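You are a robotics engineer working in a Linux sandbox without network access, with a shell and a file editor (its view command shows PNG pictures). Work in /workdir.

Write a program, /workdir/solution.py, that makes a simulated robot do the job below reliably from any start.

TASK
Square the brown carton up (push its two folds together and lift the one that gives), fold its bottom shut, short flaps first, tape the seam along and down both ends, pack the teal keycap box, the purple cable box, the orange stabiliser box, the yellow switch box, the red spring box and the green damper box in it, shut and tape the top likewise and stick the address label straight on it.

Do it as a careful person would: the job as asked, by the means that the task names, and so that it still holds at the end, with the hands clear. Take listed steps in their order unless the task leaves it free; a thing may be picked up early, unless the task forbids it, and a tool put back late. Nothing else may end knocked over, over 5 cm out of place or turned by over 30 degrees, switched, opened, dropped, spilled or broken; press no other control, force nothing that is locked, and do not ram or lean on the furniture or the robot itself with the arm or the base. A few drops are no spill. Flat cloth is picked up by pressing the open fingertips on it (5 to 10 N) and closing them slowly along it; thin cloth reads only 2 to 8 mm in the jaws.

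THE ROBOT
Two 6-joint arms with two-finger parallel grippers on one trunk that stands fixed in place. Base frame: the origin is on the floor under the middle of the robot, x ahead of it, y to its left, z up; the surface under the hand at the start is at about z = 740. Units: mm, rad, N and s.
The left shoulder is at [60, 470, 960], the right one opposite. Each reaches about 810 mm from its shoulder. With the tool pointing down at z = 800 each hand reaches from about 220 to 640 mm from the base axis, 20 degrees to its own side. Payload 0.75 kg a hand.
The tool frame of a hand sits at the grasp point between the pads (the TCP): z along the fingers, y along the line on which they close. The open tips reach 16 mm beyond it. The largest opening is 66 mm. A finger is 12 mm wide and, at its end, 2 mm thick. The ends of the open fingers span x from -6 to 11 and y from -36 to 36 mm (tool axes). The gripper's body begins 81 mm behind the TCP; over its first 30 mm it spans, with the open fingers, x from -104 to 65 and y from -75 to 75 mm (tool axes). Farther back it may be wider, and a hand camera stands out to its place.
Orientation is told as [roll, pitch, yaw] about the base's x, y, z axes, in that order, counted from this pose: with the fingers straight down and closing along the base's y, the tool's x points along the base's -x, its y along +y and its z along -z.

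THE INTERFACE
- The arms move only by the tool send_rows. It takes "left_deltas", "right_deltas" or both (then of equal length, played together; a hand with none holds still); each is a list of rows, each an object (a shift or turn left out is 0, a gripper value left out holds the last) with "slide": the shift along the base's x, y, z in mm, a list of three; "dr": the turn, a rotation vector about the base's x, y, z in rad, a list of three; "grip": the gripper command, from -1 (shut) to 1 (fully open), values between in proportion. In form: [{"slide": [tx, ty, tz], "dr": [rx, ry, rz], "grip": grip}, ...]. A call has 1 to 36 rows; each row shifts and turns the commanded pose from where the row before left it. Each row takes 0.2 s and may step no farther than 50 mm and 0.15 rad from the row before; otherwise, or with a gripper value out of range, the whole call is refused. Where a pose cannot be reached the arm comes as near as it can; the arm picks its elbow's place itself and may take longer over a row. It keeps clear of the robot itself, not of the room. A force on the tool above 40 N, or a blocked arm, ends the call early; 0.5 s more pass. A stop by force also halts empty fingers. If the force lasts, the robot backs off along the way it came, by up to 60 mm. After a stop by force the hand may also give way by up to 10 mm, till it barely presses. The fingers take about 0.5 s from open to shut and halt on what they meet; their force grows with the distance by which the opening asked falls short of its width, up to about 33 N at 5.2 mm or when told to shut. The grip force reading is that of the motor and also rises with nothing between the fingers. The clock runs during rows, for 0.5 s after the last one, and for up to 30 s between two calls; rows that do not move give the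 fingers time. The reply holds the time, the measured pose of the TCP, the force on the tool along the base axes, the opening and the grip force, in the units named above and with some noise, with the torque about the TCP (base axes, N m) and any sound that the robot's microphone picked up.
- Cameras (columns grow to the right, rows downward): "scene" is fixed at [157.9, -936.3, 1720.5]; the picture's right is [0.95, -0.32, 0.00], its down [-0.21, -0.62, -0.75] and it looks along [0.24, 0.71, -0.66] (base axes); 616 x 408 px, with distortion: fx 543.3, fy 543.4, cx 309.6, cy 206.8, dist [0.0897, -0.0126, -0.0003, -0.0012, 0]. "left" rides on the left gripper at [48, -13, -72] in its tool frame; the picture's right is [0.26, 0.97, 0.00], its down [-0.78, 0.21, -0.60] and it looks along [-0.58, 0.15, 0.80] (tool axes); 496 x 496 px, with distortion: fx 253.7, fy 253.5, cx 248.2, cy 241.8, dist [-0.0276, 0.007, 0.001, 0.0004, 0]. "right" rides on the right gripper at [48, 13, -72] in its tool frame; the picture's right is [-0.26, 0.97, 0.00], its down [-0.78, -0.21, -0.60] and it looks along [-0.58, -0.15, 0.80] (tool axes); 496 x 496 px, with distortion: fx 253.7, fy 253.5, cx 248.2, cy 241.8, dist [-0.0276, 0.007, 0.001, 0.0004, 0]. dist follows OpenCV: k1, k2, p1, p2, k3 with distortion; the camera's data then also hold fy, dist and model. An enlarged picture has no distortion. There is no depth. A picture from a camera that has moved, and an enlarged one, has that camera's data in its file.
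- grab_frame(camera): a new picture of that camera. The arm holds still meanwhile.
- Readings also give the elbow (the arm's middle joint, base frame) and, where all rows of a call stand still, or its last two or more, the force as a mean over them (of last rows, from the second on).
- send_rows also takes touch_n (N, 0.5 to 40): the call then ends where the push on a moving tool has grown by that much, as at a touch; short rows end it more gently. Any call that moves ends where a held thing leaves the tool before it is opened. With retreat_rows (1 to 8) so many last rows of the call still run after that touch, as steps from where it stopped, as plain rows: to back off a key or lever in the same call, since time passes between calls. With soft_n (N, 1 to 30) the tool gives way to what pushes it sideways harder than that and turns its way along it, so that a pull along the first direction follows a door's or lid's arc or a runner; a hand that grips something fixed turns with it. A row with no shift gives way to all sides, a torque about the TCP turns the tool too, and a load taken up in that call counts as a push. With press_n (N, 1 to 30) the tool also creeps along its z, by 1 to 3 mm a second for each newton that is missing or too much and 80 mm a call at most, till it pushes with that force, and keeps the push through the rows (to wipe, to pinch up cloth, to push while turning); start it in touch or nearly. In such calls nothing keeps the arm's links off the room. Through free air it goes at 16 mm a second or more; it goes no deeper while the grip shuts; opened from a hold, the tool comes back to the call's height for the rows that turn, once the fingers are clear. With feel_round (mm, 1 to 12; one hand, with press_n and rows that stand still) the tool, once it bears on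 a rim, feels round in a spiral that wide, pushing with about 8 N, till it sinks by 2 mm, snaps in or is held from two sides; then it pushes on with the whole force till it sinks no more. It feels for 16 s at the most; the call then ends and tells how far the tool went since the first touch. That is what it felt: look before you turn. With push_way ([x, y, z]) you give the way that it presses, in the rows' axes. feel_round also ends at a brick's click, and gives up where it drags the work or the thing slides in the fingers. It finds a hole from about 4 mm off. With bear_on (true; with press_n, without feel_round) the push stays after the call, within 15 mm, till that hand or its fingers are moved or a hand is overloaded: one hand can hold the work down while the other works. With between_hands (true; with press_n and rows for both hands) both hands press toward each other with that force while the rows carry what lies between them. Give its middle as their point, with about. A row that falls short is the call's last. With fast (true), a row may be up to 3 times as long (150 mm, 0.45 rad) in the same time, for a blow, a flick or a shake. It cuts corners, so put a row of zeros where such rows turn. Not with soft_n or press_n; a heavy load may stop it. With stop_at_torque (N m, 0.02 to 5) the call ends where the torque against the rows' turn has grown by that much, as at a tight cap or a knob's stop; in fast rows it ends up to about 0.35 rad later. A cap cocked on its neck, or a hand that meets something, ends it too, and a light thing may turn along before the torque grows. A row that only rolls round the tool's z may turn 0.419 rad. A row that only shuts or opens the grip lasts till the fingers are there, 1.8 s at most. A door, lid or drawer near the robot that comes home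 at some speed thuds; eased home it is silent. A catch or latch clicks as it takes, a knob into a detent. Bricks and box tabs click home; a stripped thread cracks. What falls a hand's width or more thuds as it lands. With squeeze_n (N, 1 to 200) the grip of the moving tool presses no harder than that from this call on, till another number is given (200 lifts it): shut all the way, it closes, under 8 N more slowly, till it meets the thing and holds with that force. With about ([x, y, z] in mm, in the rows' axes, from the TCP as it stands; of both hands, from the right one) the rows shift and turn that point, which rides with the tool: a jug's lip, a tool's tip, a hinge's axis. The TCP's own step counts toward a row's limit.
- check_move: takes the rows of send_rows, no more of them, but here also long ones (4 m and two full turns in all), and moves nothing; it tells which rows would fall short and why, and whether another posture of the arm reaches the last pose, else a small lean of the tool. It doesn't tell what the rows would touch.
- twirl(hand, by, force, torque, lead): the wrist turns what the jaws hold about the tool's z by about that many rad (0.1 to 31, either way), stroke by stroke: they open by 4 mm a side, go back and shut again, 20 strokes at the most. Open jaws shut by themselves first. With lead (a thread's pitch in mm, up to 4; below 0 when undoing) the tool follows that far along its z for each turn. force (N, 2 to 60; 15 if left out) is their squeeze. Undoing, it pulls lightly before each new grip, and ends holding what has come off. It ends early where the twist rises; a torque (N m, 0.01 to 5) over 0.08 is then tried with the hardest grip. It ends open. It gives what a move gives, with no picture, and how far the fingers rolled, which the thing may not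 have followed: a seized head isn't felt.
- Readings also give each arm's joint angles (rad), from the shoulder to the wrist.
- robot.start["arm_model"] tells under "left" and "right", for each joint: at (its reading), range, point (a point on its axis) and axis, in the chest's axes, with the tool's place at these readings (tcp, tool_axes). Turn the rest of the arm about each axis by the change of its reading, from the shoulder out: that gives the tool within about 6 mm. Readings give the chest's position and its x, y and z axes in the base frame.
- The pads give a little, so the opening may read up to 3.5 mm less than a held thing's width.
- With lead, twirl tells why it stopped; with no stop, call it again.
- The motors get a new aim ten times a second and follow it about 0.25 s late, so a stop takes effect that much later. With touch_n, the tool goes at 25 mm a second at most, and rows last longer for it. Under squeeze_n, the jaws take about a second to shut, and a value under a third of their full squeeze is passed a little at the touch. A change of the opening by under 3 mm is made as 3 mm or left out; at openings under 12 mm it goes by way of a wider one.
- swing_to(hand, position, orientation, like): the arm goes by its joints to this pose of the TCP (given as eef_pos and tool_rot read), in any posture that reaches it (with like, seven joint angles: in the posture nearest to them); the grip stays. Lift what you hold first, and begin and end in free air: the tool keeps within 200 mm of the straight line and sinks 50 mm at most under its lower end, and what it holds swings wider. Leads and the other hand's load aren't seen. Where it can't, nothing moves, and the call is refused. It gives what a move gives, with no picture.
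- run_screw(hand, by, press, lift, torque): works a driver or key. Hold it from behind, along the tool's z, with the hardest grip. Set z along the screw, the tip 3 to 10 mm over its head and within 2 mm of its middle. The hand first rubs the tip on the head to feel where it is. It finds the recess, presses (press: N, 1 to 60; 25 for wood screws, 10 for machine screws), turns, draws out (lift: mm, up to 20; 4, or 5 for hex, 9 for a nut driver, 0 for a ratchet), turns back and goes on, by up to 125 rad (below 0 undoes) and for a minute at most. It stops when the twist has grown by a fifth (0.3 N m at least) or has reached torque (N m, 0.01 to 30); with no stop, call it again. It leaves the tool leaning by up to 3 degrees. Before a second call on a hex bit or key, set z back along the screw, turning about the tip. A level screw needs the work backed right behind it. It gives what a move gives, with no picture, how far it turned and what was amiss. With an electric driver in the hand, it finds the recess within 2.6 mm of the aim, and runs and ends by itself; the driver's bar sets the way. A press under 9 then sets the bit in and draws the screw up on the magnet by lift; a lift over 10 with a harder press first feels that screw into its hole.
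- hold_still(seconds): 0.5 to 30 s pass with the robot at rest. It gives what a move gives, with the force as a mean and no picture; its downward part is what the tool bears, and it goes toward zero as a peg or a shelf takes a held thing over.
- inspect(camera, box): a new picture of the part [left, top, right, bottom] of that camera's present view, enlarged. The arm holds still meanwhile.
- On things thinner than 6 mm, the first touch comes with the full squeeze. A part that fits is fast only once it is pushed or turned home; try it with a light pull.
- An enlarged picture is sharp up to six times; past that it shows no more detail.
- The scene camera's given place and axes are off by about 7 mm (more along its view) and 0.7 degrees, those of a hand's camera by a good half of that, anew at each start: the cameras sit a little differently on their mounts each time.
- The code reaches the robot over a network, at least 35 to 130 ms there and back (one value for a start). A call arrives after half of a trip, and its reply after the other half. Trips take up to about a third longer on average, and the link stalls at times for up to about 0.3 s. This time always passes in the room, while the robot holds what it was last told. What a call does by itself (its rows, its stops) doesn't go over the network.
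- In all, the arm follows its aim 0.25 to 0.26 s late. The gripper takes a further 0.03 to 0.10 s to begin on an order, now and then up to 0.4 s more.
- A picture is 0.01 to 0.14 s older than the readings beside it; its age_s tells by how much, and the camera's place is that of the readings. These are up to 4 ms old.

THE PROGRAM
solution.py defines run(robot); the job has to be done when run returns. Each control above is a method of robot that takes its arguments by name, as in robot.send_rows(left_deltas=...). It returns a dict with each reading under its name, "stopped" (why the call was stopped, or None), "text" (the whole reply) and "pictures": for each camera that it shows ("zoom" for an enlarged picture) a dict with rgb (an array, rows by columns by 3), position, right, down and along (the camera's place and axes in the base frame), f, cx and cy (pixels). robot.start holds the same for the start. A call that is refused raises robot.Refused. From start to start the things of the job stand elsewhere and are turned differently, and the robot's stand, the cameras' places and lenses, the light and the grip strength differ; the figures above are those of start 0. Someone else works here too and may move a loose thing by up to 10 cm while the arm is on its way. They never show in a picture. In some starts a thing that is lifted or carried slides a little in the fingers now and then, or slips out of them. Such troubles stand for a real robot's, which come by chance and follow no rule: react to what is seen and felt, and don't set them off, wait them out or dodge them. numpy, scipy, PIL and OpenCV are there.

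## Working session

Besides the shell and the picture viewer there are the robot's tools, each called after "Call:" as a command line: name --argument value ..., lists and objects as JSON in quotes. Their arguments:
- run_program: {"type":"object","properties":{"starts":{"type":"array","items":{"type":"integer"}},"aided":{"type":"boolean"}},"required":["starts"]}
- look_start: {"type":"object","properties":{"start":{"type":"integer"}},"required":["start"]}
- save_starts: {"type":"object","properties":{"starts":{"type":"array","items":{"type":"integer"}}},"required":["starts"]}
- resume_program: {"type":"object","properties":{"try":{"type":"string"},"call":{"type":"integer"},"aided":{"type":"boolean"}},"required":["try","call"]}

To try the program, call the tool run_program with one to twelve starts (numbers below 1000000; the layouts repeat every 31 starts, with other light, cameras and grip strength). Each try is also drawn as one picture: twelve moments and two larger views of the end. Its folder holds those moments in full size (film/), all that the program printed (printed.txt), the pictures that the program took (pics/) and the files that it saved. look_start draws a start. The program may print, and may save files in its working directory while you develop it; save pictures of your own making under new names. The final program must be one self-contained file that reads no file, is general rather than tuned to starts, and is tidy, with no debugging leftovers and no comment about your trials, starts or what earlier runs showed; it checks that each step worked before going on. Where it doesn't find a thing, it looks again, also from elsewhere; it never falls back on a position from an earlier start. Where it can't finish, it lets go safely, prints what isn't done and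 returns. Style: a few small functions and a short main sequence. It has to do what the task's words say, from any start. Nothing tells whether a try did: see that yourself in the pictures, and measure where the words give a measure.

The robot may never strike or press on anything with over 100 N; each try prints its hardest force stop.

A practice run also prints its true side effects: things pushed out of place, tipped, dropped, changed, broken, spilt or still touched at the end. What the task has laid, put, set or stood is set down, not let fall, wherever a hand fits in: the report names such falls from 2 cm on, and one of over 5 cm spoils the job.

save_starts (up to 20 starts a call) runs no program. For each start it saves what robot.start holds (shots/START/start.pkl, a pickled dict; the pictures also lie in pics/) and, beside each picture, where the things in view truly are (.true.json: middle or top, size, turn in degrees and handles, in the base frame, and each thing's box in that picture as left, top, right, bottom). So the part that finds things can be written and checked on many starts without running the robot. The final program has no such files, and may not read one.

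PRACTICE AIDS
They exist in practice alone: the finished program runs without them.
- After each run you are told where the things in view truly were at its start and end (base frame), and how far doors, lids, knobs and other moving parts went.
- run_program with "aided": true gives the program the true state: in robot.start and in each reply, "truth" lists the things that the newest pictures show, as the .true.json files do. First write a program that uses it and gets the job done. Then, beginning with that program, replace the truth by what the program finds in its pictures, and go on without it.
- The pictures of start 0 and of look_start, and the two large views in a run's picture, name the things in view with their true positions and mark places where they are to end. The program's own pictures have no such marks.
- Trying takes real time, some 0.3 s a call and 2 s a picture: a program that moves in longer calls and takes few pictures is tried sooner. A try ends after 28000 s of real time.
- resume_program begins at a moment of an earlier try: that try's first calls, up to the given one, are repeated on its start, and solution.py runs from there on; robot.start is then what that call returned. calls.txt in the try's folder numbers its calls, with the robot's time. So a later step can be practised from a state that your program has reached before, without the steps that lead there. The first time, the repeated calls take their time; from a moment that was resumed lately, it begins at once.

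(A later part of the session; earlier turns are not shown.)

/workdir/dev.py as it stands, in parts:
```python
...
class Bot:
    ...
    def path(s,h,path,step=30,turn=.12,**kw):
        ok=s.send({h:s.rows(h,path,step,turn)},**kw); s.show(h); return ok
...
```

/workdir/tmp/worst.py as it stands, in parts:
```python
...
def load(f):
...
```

```bash
cd /workdir && cat src/c_things.py; cat harness.py
```

```text
from b_see import *


# ---------------------------------------------------------------- the things of the job

HERE = np.eye(4)
BOXES = ("teal", "purple", "orange", "yellow", "red", "green")
ROLL, ROLLER = frame(p=(36.5, 8.5, 0)), frame(p=(141.5, -50.5, 0))          # on the tape gun, which points along x from its handle
HANDLE = [block(HERE, (-153, -28, -11), (-21.5, -6, 11)), block(HERE, (-153, -23, -16), (-21.5, -11, 16))]
ON_EDGE = frame(about([0, 1, 0], -7) @ about([1, 0, 0], 90))          # the gun standing on its roller and the end of its handle
THINGS = {name: (name, [(HERE, vec(45 if n < 3 else 27.5, 22.5, 18))], 18, 24) for n, name in enumerate(BOXES)}          # colour, shape,
THINGS["gun"] = ("blue", HANDLE + disc(ROLL, 37, 27, 29), 29, 48)                                # height of its middle and of its colour
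THINGS["label"] = ("white", [(HERE, vec(57, 38, 0.2))], 75, 75)
THINGS["flat carton"] = ("card", [(HERE, vec(195, 126, 4))], 8, 10)
BULK = {"gun": [block(HERE, (-153, -30, -29), (-21, -4, 17)), block(HERE, (-21, -63, -29), (154, 63, 32))],
        "label": [block(HERE, (-57, -60, -75), (84, 60, 1))]}
LOADS = {"gun": (4.4, (20, 0, 0), ROLLER[:3, 3]), **dict.fromkeys(BOXES, (1.0, (0, 0, 0), (0, 0, 0)))}          # weight, its centre, where it pushes
RIGHT, FAR, LEFT, NEAR = range(4)          # the carton's walls
LONG, SHORT = [RIGHT, LEFT], [FAR, NEAR]


def bulk(name):
    """The blocks that a thing takes up."""
    return BULK.get(name, THINGS[name][1])


def locate(name, views, allowed, bases=(TABLE,), last=None):
    """The pose of a thing that lies level at one of these heights, within the allowed cells or near its last pose; else None."""
    (colour, blocks, middle, top), guesses = THINGS[name], []
    for base in bases:
        x, y, yaw = best_place(plan(views, colour, base + top), blocks, allowed, range(0, 360, 6))
        guesses += [(x, y, base + middle, yaw + more) for more in ((0, 60, 120) if name in BOXES else (0,))]
    if last is not None:
        guesses.append((*last[:2, 3], bases[0] + middle, heading(last[:3, 0])))
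    fits = [fit(lambda p: placed(level(*p), blocks), colour, views, guess, [10, 10, 3, 12], (14, 8, 4, 2)) for guess in guesses]
    p, share, length = max(fits, key=lambda found: found[1] * found[2])
    if name == "gun":
        p[2] = TABLE + middle
    else:
        ahead = 0 if last is None else guesses[-1][3]
        p[3] = (p[3] - ahead + 90) % 180 - 90 + ahead
    return level(*p) if share > 0.42 and length > 25 else None


def locate_tipped_gun(view, allowed):
    """The pose of the tape gun if it stands on its edge rather than lies flat. The handle gives the place, the roll the rest."""
    blocks, fits = HANDLE + disc(ROLL, 54, -21, 27), []
    x, y, yaw = best_place(plan([view], "blue", TABLE + 27), [(HERE, vec(66, 14, 11))], allowed, range(0, 180, 6))
    for way, (rest, middle) in product((yaw, yaw + 180), ((HERE, (87, 17, 29)), (ON_EDGE, (87, 0, 46)))):
        guess = [*apply(level(x, y, TABLE, way), middle), way]
        fits.append((*fit(lambda p: placed(level(*p) @ rest, blocks), "blue tape", [view], guess, [10, 10, 1, 12], (14, 8, 4, 2)), rest))
    p, share, length, rest = max(fits, key=lambda found: found[1] * found[2])
    return level(*p) if rest is ON_EDGE and share > 0.5 and length > 35 else None


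class Carton(NamedTuple):
    """A state of the carton. Its x runs along the seam, its y across, its z to the end that is worked on."""
    place: np.ndarray          # x, y, z and yaw
    tilt: float = 90.0
    skew: float = 2.2          # the angle between two walls
    flaps: np.ndarray = np.zeros(4)
    under: float = 0.0         # the angle of the flaps at the other end

    def pose(self):
        return level(*self.place) @ frame(about([1, 0, 0], self.tilt))

    def moved(self, T, **changes):
        return self._replace(place=vec(*T[:3, 3], heading(T[:3, 0])), **changes)

    def folded(self, sides, angle):
        return self._replace(flaps=np.where(np.isin(range(4), sides), angle, self.flaps))

    def stands_at(self, T, mm, degrees):
        return alike(self.pose(), T, mm, degrees)

    def contains(self, T):
        return bool(self.under) and (np.abs(apply(inverse(self.pose()), T[:3, 3])[:2]) < [115, 80]).all()

    def blocks(self):
        blocks = []
        for side in range(4):
            W, (width, height) = wall(self.pose(), side, self.skew), ((115, 48), (80, 44))[side % 2]
            blocks += [block(W, (-width, -3, -height), (width, 0, height)),
                       block(flap(W, side, self.flaps[side]), (2 - width, -3, 0), (width - 2, 0, 80)),
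                       block(flap(W @ frame(rot_y(np.pi)), side, self.under), (2 - width, -3, 0), (width - 2, 0, 80))]
        return blocks

    def bulk(self):
        points = apply(inverse(self.pose()), corners(self.blocks()))
        return block(self.pose(), points.min(axis=0), points.max(axis=0))

    def match(self, views):
        """Fit it to the views. Gives the share of its outline that agrees, and the fitted carton."""
        def state(x):
            return self._replace(place=x[:4], skew=x[4], flaps=x[5:])

        skew = 0.01 if self.skew < 5 else 15 if self.tilt else 1.5 if self.under else 3.5
        flaps = np.where((self.flaps > 88) | (self.tilt > 0), 0.01, [12, 2, 12, 2])
        x, share, length = fit(lambda x: state(x).blocks(), "card", views, np.r_[self.place, self.skew, self.flaps],
                               np.r_[20, 20, 1.5, 10, skew, flaps], (20, 12, 7, 4, 2))
        return share * (length > 40), state(x)


def wall(B, side, skew=90.0):
    """The middle of the inner face of a wall: x along it, y inward, z toward its flap."""
    across = 160 * rot_z(np.radians(skew))[:, 0]
    corners = [vec(-115, -80, 0), vec(115, -80, 0), vec(115, -80, 0) + across, vec(-115, -80, 0) + across]
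    a, b = corners[side], corners[(side + 1) % 4]
    return B @ level(*(a + b) / 2, heading(b - a))


def flap(W, side, angle):
    """The hinge of a wall's flap that is folded inward by angle: z runs out along the flap."""
    return W @ frame(about([1, 0, 0], -angle), (0, 0, (48, 44)[side % 2]))


def shows_tape(view, B):
    """Whether the seam of the shut carton is redder than the card beside it all along."""
    pixels = view.project(apply(B, [[[x, y, 51] for y in (-48, -9, 9, 48)] for x in range(-100, 101, 10)]))
    red, green, _ = np.moveaxis(sample(cv2.blur(view.rgb, (3, 3)), pixels[sample(view.dark, pixels).max(axis=1) < 0.5]) + 1, -1, 0)
    return len(red) > 8 and np.mean(np.log(red / green) @ [-0.5, 0.5, 0.5, -0.5] > 0.15) > 0.7


def bent_label(T, droop):
    """The label as it hangs from the fingers that hold its near end."""
    return [block(T, (-57, -38, -0.2), (-19, 38, 0.2)), block(T @ frame(rot_y(np.radians(droop)), (-19, 0, 0)), (0, -38, -0.2), (76, 38, 0.2))]
"""development only: logging, resuming, dry runs"""
import sys,pickle,glob,os,time,traceback
sys.path.insert(0,'/workdir/src'); sys.path.insert(0,'/workdir')
import a_core,b_see,c_things,d_ways,e_job
from e_job import *
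del run
np.set_printoptions(precision=1,suppress=True,linewidth=220)
def _box(lo,hi,d=9):
    g=np.stack(np.meshgrid(*[np.linspace(a,b,max(2,int((b-a)/d)+1)) for a,b in zip(lo,hi)],indexing='ij'),-1).reshape(-1,3)
    return g[((g==lo)|(g==hi)).any(1)]
BODY=np.r_[_box((-28,-76,-110),(28,76,-81)),_box((-30,-35,-230),(30,35,-110)),_box((-104,-25,-150),(-30,25,-108)),_box((30,-25,-95),(65,25,-72))]
def fingers(gap=0):
    return np.array([[x*(6+.22*(16-z))+2.5,s*(gap/2+t*(2+.25*(16-z))),z] for z in np.linspace(16,-75,14) for x in (-1,0,1) for s in (-1,1) for t in (0,1)])
class Counted:
    def __init__(s,robot,n=0): s._r=robot; s.n=n; s.start=robot.start; s.Refused=robot.Refused; s.t=robot.start.get('time',0)
    def __getattr__(s,k):
        f=getattr(s._r,k)
        def g(**kw):
            s.n+=1; r=f(**kw); s.t=r.get('time',s.t); return r
        return g
def tname(t):
    n=t['name']
    return 'gun' if 'gun' in n else 'label' if n=='address label' else n.split()[0] if n.endswith('box') else n
def cartontruth(truth,guess):
    """B pose, skew and flaps nearest to the guess"""
    import dv
    E=[t for t in truth if t['name'].startswith('brown carton') and 'inside' not in t['name']]
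    if len(E)<3: return None
    K,th,e=dv.cartonpose(E); t=np.radians(th); K=K@frame(p=(0,80*np.cos(t),80-80*np.sin(t)))
    B=K@frame(np.array([[0,0,-1],[-1,0,0],[0,1,0.]]))
    B=max((B@frame(about(a,d)) for a,d in (([1,0,0],0),([1,0,0],180),([0,1,0],180),([0,0,1],180))),key=lambda T:np.trace(T[:3,:3].T@guess[:3,:3]))
    return B,th,' '.join(sorted(''.join(w[0] for w in t['name'].split()[2:4])+'%d'%t['now'] for t in E if t['name'].endswith('flap') and t['now']))
STATES={}
class Dev(Job):
    verbose=rolls=False; sounds=''; bias=np.zeros(3)
    def setup(s): s.truth={}; s.fresh={}; s.shots=[]
    def say(s,*a): print('%5.0f'%s.robot.t,*a,flush=True)
    def view(s,arm):
        r=s.robot.grab_frame(camera=arm.side); p=r['pictures'][arm.side]; v=View(p,arm); s.got(r)
        s.shots.append(dict(t=s.robot.t,side=arm.side,q=arm.q,pose=v.pose,white=arm.white,truth=r.get('truth'),carton=pickle.dumps(s.carton),at=dict(s.at),pic={**p,'rgb':cv2.imencode('.png',p['rgb'])[1]}))
        return v
    def got(s,r):
        for t in r.get('truth') or []: s.truth[tname(t)]=s.fresh[tname(t)]=t
    def scene(s,point=None,r=170):
        if isinstance(s.robot._r,Fake): return
        if point is None: s.got(s.robot.grab_frame(camera='scene')); return
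        p=s.cam; x=np.array([p['right'],p['down'],p['along']])@(np.array(point)-p['position']); u=x[:2]/x[2]*p['f']+[p['cx'],p['cy']]; k=r*p['f']/x[2]
        s.got(s.robot.inspect(camera='scene',box=[int(v) for v in (max(0,u[0]-1.5*k),max(0,u[1]-k),min(615,u[0]+1.5*k),min(407,u[1]+k))]))
    def peek(s,tag='',r=190):
        if isinstance(s.robot._r,Fake): return
        s.scene(s.carton.pose()[:3,3],r); c=cartontruth(s.fresh.values(),s.carton.pose())
        if c: s.say('  peek',tag,c[0][:3,3].round(),'yaw %.0f'%heading(c[0][:3,0]),'tilt %.0f'%np.degrees(np.arccos(c[0][2,2])),'skew %.0f'%c[1],c[2],*['%s %s %d'%(n[0],apply(inverse(c[0]),t['centre']).round().astype(int),(t['yaw']-heading(c[0][:3,0])+45)%90-45) for n,t in s.fresh.items() if n in BOXES and np.abs(apply(inverse(c[0]),t['centre'])[:2]).max()<115])
    def send(s,rows,**o):
        try: super().send(rows,**o)
        finally:
            s.fresh={}
            for l in s.reply['text'].split('\n'):
                if l and not(s.rolls and l.startswith('heard')) and l not in('heard: snap rip','heard: rip') and not l.startswith(('left_','right_','time','chest','left joints','right joints','stops so')) and ('rip, rip' not in l or 'snap' in l): s.say('   >>',s.robot.n,l[:130])
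    def play(s,paths,grips=None,free=False):
        want={a:a.true(p[-1][:6]) for a,p in paths.items()}; f=s.robot._r
        if isinstance(f,Fake): f.check(s,paths,grips)
        super().play(paths,grips,free)
        s.keep()
        if s.verbose:
            for a in paths: s.say('    ',a.side[0],apply(a.true(),TIP).round(),'err',(apply(a.true(),TIP)-apply(want[a],TIP)).round(),'F',a.force.round(),'gap',a.gap)
    def note(s,name,pose):
        t=s.fresh.get(name) or (s.truth.get(name) if s.carton is None else None)
        if t and 'centre' in t:
            e=pose[:3,3]-t['centre']; a=(heading(pose[:3,0])-t['yaw']+45)%90-45
            if s.carton is None: s.bias=e*[1,1,0] if name=='teal' else s.bias
            e=e-s.bias
            if s.verbose or np.abs(e).max()>5 or abs(a)>3: s.say('  note',name,pose[:3,3].round(),'err',e,'%.1f'%a)
        return super().note(name,pose)
    def see_carton(s,*arms):
        if isinstance(s.robot._r,Fake):
            c=(s.outcomes+[s.carton])[0]; s.obstacles['carton']=[c.bulk()]
            for a in arms or s.arms: s.look(a,c.bulk()[0][:3,3])
            s.adopt(c); return c
        n=len(s.shots); old=Carton.match; shares=[]
        def m(c,*a,**kw): r=old(c,*a,**kw); shares.append(r[0]); return r
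        Carton.match=m
        try: return super().see_carton(*arms)
        finally:
            Carton.match=old; c=s.carton; B=c.pose(); T={t['name']:t for x in s.shots[n:] for t in x['truth'] or []}; g=cartontruth(T.values(),B)
            s.say('  carton',c.place.round(),'skew %.0f'%c.skew,c.flaps.round(),np.round(shares,2).tolist(),*(['| err',B[:3,3]-g[0][:3,3],np.degrees(turn_of(B[:3,:3]@g[0][:3,:3].T)),'skew %.0f'%g[1],g[2]] if g else []))
    def seat(s,arm):
        hold=arm.hold; super().seat(arm); H=arm.hold; d=H[:3,3]-hold[:3,3]; a=np.degrees(turn_of(H[:3,:3]@hold[:3,:3].T))
        if s.verbose or H is hold or np.abs(d).max()>6 or np.abs(a).max()>6: s.say('  seat',arm.holds,d.round(),a.round())
    def roll(s,B,*places,**k):
        super().roll(B,*places,**k)
        if not s.rolls or isinstance(s.robot._r,Fake): return
        import dv
        R=s.right; G=R.true()@inverse(R.hold); p=places[-1]; s.scene(apply(B,[p[0],0,30]),70); t=s.fresh.get('gun'); x=''
        if t: Gt=dv.gunpose(t,G[:3,:3]); x=apply(inverse(B),Gt[:3,3]).round(),round(-np.degrees(np.arcsin(B[:3,0]@Gt[:3,0])))
        s.say(s.robot.n,p,'read',apply(inverse(B)@G,ROLLER[:3,3]).round(),'true',*x,R.gap,s.sounds.replace('heard: ','')[:30]); s.keep()
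    def take(s,arm,name,holds,seated=None):
        super().take(arm,name,holds,seated)
        if name=='gun' and holds[0] is not GUN_GRASP: s.say('  steep grasp',round(np.degrees(np.arcsin(-s.lifted[name][2,2]))))
    def put(s,arm,*ways):
        name=arm.holds; super().put(arm,*ways)
        if name=='gun' and not alike(s.home,s.at[name],1,1): s.say('  gun put aside',(inverse(s.home)@s.at[name])[:2,3].round(),round(heading((inverse(s.home)@s.at[name])[:3,0])))
    def feel_table(s,arm,T):
        z=super().feel_table(arm,T); s.say('  feel',arm.side,'%.1f'%z); return z
    def keep(s):
        if not isinstance(s.robot._r,Fake): STATES[s.robot.n]=pickle.dumps({k:v for k,v in s.__dict__.items() if k not in('robot','reply','shots')})
    def wait(s,seconds):
        super().wait(seconds)
        if s.verbose: s.peek('held')
    def save(s,tag):
        s.keep()
        s.say('==',tag,'done at call',s.robot.n)
class Fake:
    class Refused(Exception): pass
    def __init__(s,n):
        import tools
        s.start=tools.load(n); s.truth=tools.truth(n); s.t=0; s.gap={'left':66,'right':66}; s.n=n; s.worst={}
    def reply(s):
        r=dict(s.start); r['time']=s.t; r['text']=''; r['stopped']=None
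        for a in s.job.arms:
            T=a.forward(a.goal); r[a.side+'_eef_pos']=T[:3,3]; r[a.side+'_tool_rot']=Rotation.from_matrix(T[:3,:3]@np.diag([-1,1,-1])).as_euler('xyz')
            r[a.side+'_joint angles']=np.insert(a.goal,2,0); r[a.side+'_finger_gap']=s.gap[a.side]
        return r
    def send_rows(s,**k):
        caller=[f.name for f in traceback.extract_stack()]
        for h in s.gap:
            for row in k.get(h+'_deltas',[]):
                if 'grip' in row: s.gap[h]=33*(row['grip']+1) if row['grip']>-1 else (22 if 'tape' in caller else 44) if 'take' in caller else 2.4 if 'stand' in caller else 0
        s.t+=.5+.2*len(k.get('left_deltas') or k.get('right_deltas')); r=s.reply()
        if 'tape' in ' '.join(caller): r['text']='heard: snap rip'
        return r
    def grab_frame(s,**k): return s.reply()
    def hold_still(s,seconds): s.t+=seconds; return s.reply()
    def check(s,job,paths,grips):
        from scipy.spatial import cKDTree
        st=[f for f in traceback.extract_stack() if f.filename.endswith('e_job.py')]; where='>'.join(f'{f.name}:{f.lineno}' for f in st[-2:]); m=max(map(len,paths.values()))
        P={a:resample([np.r_[a.goal,a.push],*paths[a]],np.linspace(0,1,m//2+2))[:,:6] if a in paths else [a.goal]*(m//2+2) for a in job.arms}; w={}
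        def low(k,v): w[k]=min(w.get(k,999),v)
        obs=job.things('carton'); cb=job.carton.blocks() if job.carton else None
        for i in range(m//2+2):
            pts={a:np.r_[apply(a.true(P[a][i]),np.r_[BODY,fingers(s.gap[a.side])]),a.outline(P[a][i])[len(HULL):]] for a in job.arms}
            low('hands',cKDTree(pts[job.left]).query(pts[job.right])[0].min())
            for a in paths:
                q=P[a][i]; b=pts[a][:len(BODY)]; k=a.side[0]
                low(k+'stretch',605-a.stretch(a.true(q))); low(k+'limit',np.degrees(np.minimum(q-LIMITS[:,0],LIMITS[:,1]-q).min())+5); low(k+'table',b[:,2].min()-TABLE+10)
                g=np.min([np.maximum(pts[a][:,0]-x,pts[a][:,2]-z) for x,z in SHELF],axis=0); low(k+'shelf'+('' if g.argmin()<len(BODY)+168 else 'load' if g.argmin()<len(g)-24 else 'fore'),g.min()+5)
                if obs: low(k+'things',distance(obs,b).min()+5)
                if cb: low(k+'carton',distance(cb,b).min()+5)
        for a in paths: low(a.side[0]+'jump',25-np.degrees(np.abs(np.diff([a.goal]+[p[:6] for p in paths[a]],axis=0)).max()))
        bad={k:int(v) for k,v in w.items() if v<12}
        if bad: print('      !',where,bad)
def dry(n,steps):
    f=Fake(n); j=Dev(Counted(f)); j.setup(); f.job=j; T={tname(t):t for t in f.truth.values()}; c=T['brown carton']
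    lab=np.array(T['label']['centre']); G=T.get('gun') or pickle.load(open('/workdir/tmp/guns.pkl','rb')).get(n) or dict(centre=[495-50*(n in(3,6,18,23)),{18:-403}.get(n,-271+50*round((lab[1]+400)/50*.8)),769],yaw=10)
    F=level(*c['centre'],c['yaw'])@frame(p=(80,0,6)); edge=max(max(T[b]['centre'][1] for b in BOXES)+40,G['centre'][1]+780)
    things={b:level(*T[b]['centre'],T[b]['yaw']) for b in BOXES}; things.update(gun=level(*G['centre'],G['yaw']),label=level(*lab,T['label']['yaw']+90)); things['flat carton']=F
    e_job.locate=lambda name,views,allowed,bases=0,last=None: things[name] if last is None else last; e_job.calibrate=lambda *a:999; e_job.shows_tape=lambda *a:True; e_job.table_top=lambda v:(PLAN[...,0]>260)&(PLAN[...,0]<660)&(PLAN[...,1]<edge)
    Carton.match=lambda c,*a,**k:(.9-.1*abs((c.place[3]+270)%360-180)/180,c); e_job.fit=lambda shape,colour,views,x,*a:(np.array(x,float),.9,99)
    v=View(f.start['pictures']['left'],j.left); v.balance=lambda:0
    def view(a): w=__import__('copy').copy(v); w.arm=a; return w
    j.view=view; j.save=lambda tag:0
    play(j,steps)
def peer(j,arm,eye,target,box=(100,60,400,360)):
    d=target-eye; dip=np.degrees(np.arcsin(-unit(d)[2]))
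    P=[frame(pointing(heading(d),dip,roll)@about([1,0,0],-8),eye)@inverse(arm.eye) for roll in (90,-90,0,180)]
    P=[[T] for T in P if any(j.clearance(arm,q)>25 for q in arm.postures(T))]
    if not P: return j.say('no place to peer from')
    j.travel(arm,*P,grip=1)
    if not isinstance(j.robot._r,Fake): j.robot.inspect(camera=arm.side,box=list(box)); j.say('peered at call',j.robot.n)
def ends(j):
    B=j.carton.pose()
    peer(j,j.left,apply(B,[-235,110,190]),apply(B,[-118,0,20])); j.rest(j.left)
    peer(j,j.right,apply(B,[235,-90,190]),apply(B,[118,0,20])); j.rest(j.right)
def where(e): return ' < '.join(f'{f.name}:{f.lineno}' for f in traceback.extract_tb(e.__traceback__)[::-1] if f.filename.endswith('e_job.py'))
def logged(j,f):
    def g():
        try: return f()
        except (Failed,j.robot.Refused) as e: j.say('MISHAP at call',j.robot.n,where(e)); raise
    return g
def play(j,steps):
    """steps: numbers in the plan, or functions of the job"""
    try:
        plan=plan_of(j); recover=j.recover
        for st in steps:
            if callable(st): st(j); continue
            if st>=len(plan): break
            name,step=plan[st]
            class J: robot=j.robot; recover=staticmethod(logged(j,j.recover))
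            if not attempt(J,logged(j,step)):
                j.say('GAVE UP',name)
                with suppress(Failed): j.let_go()
                return
            j.save('%d %s'%(st,name))
        j.say('END')
    except Exception as e:
        j.say('CRASH',repr(e),' < '.join(f'{f.name}:{f.lineno}' for f in traceback.extract_tb(e.__traceback__)[::-1][:6]))
    finally:
        if j.shots: pickle.dump(j.shots,open('shots.pkl','wb'))
        if STATES and not isinstance(j.robot._r,Fake): pickle.dump(STATES,open('states.pkl','wb'))
def start(robot,steps,src=None,verbose=False):
    if src:
        n=src[1]; d=pickle.loads(pickle.load(open(f'/workdir/runs/{src[0]}/states.pkl','rb'))[n])
        j=Dev.__new__(Dev); j.__dict__.update(d); j.robot=Counted(robot,n); j.reply=robot.start; j.shots=[]
    else:
        j=Dev(Counted(robot)); j.setup(); j.cam={k:v for k,v in robot.start['pictures']['scene'].items() if k!='rgb'}
    j.verbose=verbose; play(j,steps)
STEPS=[*range(9),ends,*range(9,22),ends]
if __name__=='__main__':
    for n in (range(31) if sys.argv[1]=='all' else map(int,sys.argv[1].split(','))):
        print('--- start',n); dry(n,STEPS[:int(sys.argv[2])] if len(sys.argv)>2 else STEPS)
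```

View /workdir/runs/107_start340/film.png

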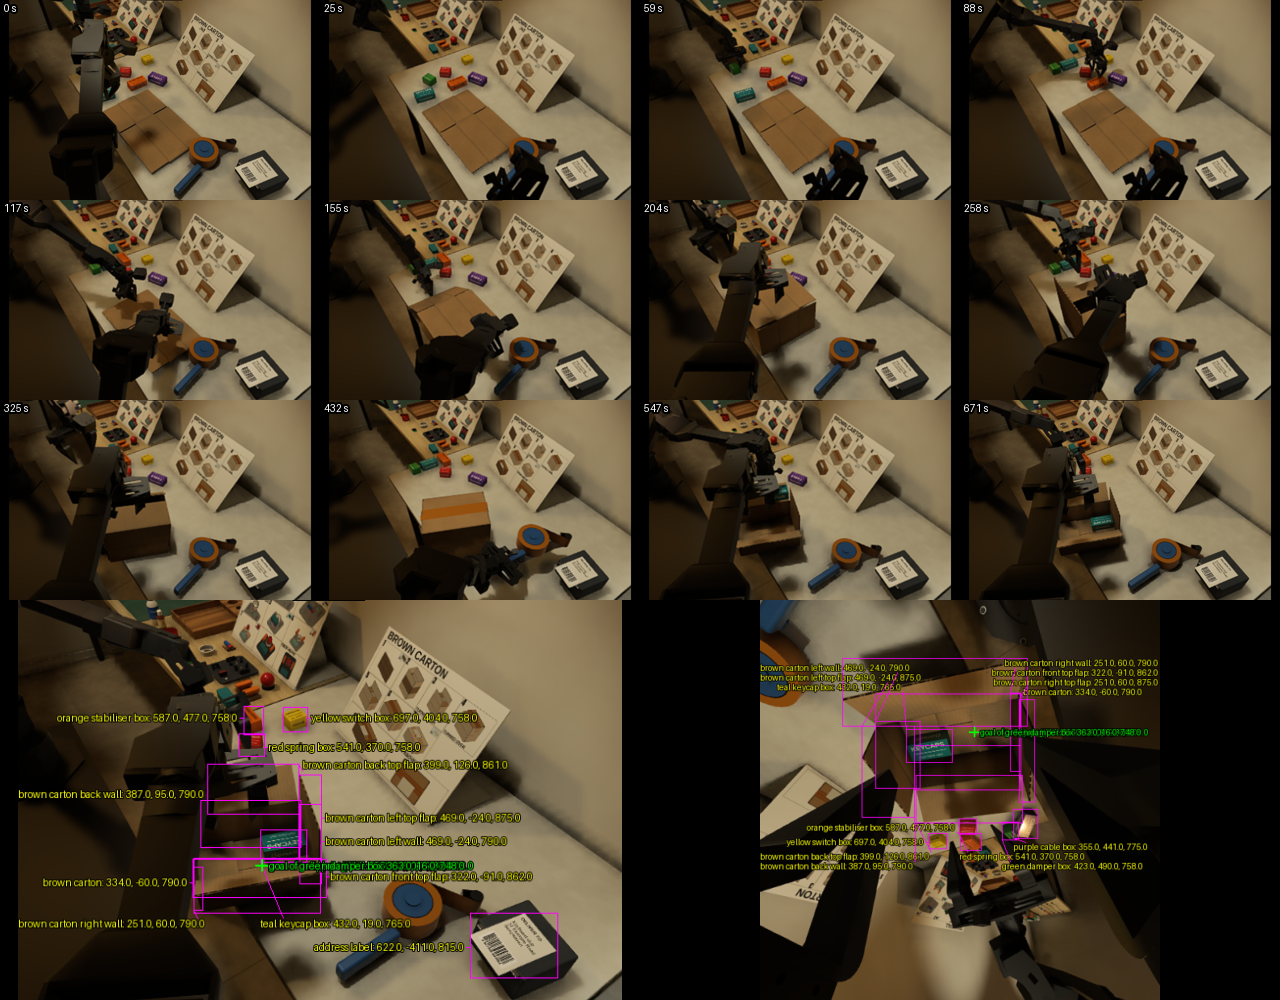

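```bash
cd /workdir && ls runs/107_start340/pics | grep png | tail -32 | tr '\n' ' '; sed -n 195,232p runs/107_start340/calls.txt | tr '\n' ';'; cat tmp/zs.py; cat tmp/ver.py
```

```text
207_left.png 211_right.png 224_left.png 227_right.png 236_left.png 238_right.png 240_left.png 242_left.png 248_right.png 252_left.png 258_left.png 260_left.png 266_left.png 273_left.png 275_left.png 277_right.png 279_left.png 281_left.png 283_right.png 286_left.png 288_left.png 290_right.png 292_left.png 294_left.png 296_right.png 298_left.png 301_left.png 303_right.png 305_left.png 307_left.png 309_right.png 311_left.png 195 519.3 s grab_frame;196 523.2 s send_rows;197 523.3 s grab_frame;198 528.4 s send_rows;199 528.6 s grab_frame;200 530.3 s send_rows;201 530.4 s grab_frame;202 531.9 s send_rows;203 533.7 s send_rows;204 535.1 s send_rows;205 537.6 s send_rows;206 538.8 s send_rows;207 539.0 s grab_frame;208 547.1 s send_rows;209 548.1 s send_rows;210 548.3 s grab_frame;211 551.5 s send_rows;212 553.0 s send_rows;213 553.8 s send_rows;214 557.2 s send_rows;215 562.8 s send_rows;216 562.9 s grab_frame;217 564.6 s send_rows;218 564.7 s grab_frame;219 566.2 s send_rows;220 568.1 s send_rows;221 569.5 s send_rows;222 571.9 s send_rows;223 575.8 s send_rows;224 575.9 s grab_frame;225 577.8 s send_rows;226 579.6 s send_rows;227 580.6 s send_rows;228 583.1 s send_rows;229 584.8 s send_rows;230 584.9 s grab_frame;231 589.0 s send_rows;232 589.2 s grab_frame;import cv2,glob,numpy as np,sys
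fs=sorted(glob.glob(f'/workdir/runs/{sys.argv[1]}/pics/*zoom*.png'))
if len(sys.argv)>2: fs=[fs[int(i)] for i in sys.argv[2].split(',')]
ims=[cv2.resize(cv2.imread(f),(510,380)) for f in fs]
while len(ims)%3: ims.append(np.zeros_like(ims[0]))
cv2.imwrite('/workdir/tmp/m.png',np.vstack([np.hstack(ims[i:i+3]) for i in range(0,len(ims),3)]))
import cv2,glob,numpy as np,sys,json,os
def crop(f,pt,r=150):
    c=json.load(open(f[:-3]+'json')); x=np.array([c['right'],c['down'],c['along']])@(np.array(pt,float)-c['position']); u=x[:2]/x[2]*c['f']+[c['cx'],c['cy']]
    k=r*c['f']/x[2]; M=np.array([[130/k,0,150-u[0]*130/k],[0,130/k,130-u[1]*130/k]]); im=cv2.warpAffine(cv2.imread(f),M,(300,260),flags=cv2.INTER_CUBIC)
    im=(255*(im/255)**.75).astype(np.uint8); cv2.putText(im,f.split('/')[-3][9:]+' '+os.path.basename(f)[:5],(3,14),0,.45,(0,255,0),1); return im
rows=[]
for run in sys.argv[1:]:
    fs=sorted(glob.glob(f'/workdir/runs/{run}/pics/*.png')); n=[int(os.path.basename(f)[:3]) for f in fs]; L=['left' in f for f in fs]
    tp=[i for i in range(1,len(fs)) if L[i] and L[i-1] and n[i]==n[i-1]+1]
    pairs=[i for i in range(1,len(fs)) if L[i-1] and not L[i] and n[i]-n[i-1]<=3 and n[i]>22]
    a,b=tp[0],tp[-1]; flip=[i for i in pairs if i>a][0]; shut=[i for i in pairs if i<b]; shut=[i for i in shut if n[i]-n[i-1]<=3][-2]
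    rows.append(np.hstack([crop(fs[a],(380,-15,900)),crop(fs[flip-1],(364,26,800)),crop(fs[flip],(364,26,800)),crop(fs[shut-1],(364,26,800),120),crop(fs[b],(364,26,820)),crop(fs[-1],(364,26,820))]))
cv2.imwrite('/workdir/tmp/m.png',np.vstack(rows))
```

```bash
cd /workdir && python3 -c "
import cv2,numpy as np
d='runs/107_start340/pics/'
fs=['258_left','260_left','266_left','273_left','275_left','279_left']
ims=[cv2.imread(d+f+'.png') for f in fs]
cv2.imwrite('tmp/m.png',np.vstack([np.hstack(ims[:3]),np.hstack(ims[3:])]))
"
```

```text
(no output)
```

View /workdir/tmp/m.png

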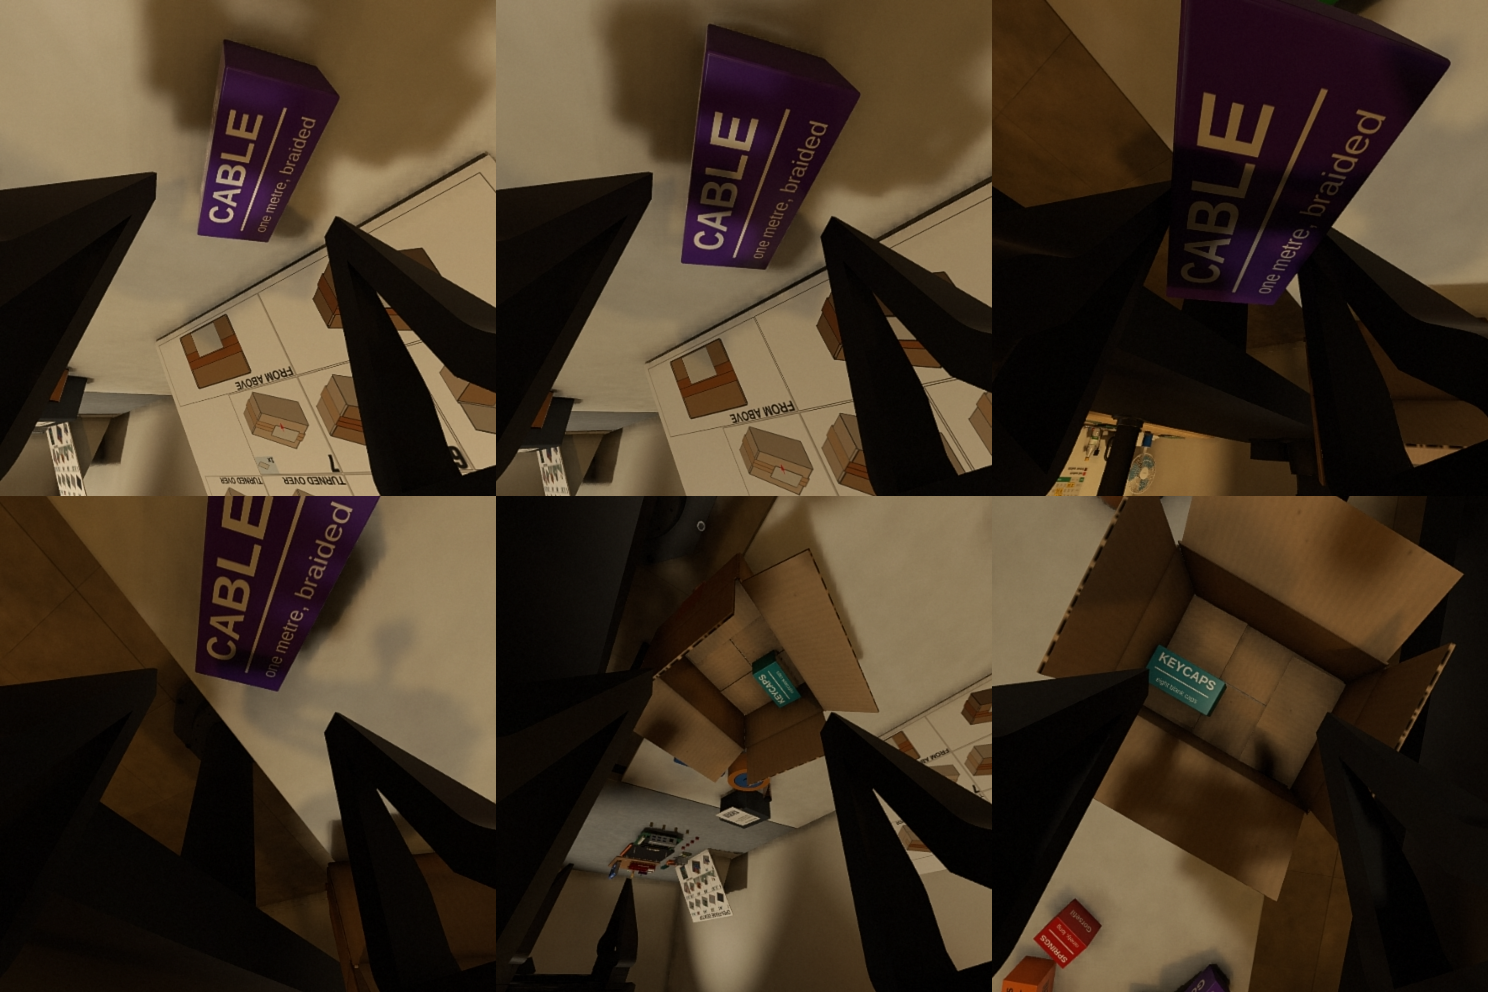

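```bash
cd /workdir && cat > tmp/cr.py <<'E'
import cv2,glob,numpy as np,sys,json,os
def crop(f,pt,r=150,S=400):
    c=json.load(open(f[:-3]+'json')); x=np.array([c['right'],c['down'],c['along']])@(np.array(pt,float)-c['position']); u=x[:2]/x[2]*c['f']+[c['cx'],c['cy']]
    k=r*c['f']/x[2]; M=np.array([[S/2/k,0,S/2-u[0]*S/2/k],[0,S/2/k,S/2-u[1]*S/2/k]]); im=cv2.warpAffine(cv2.imread(f),M,(S,S),flags=cv2.INTER_CUBIC)
    im=(255*(im/255)**.6).astype(np.uint8); cv2.putText(im,os.path.basename(f)[:5],(3,14),0,.45,(0,255,0),1); return im
run,pt,r=sys.argv[1],eval(sys.argv[2]),float(sys.argv[3])
ims=[crop(glob.glob(f'/workdir/runs/{run}/pics/{int(n):03d}_*.png')[0],pt,r) for n in sys.argv[4].split(',')]
while len(ims)%3: ims.append(np.zeros_like(ims[0]))
cv2.imwrite('/workdir/tmp/m.png',np.vstack([np.hstack(ims[i:i+3]) for i in range(0,len(ims),3)]))
E
python3 tmp/cr.py 107_start340 "(380,450,770)" 130 238,248,277,279,283,240; ls runs/107_start340/film
```

```text
00_0s.png
01_25s.png
02_59s.png
03_88s.png
04_117s.png
05_155s.png
06_204s.png
07_258s.png
08_325s.png
09_432s.png
10_547s.png
11_671s.png
```

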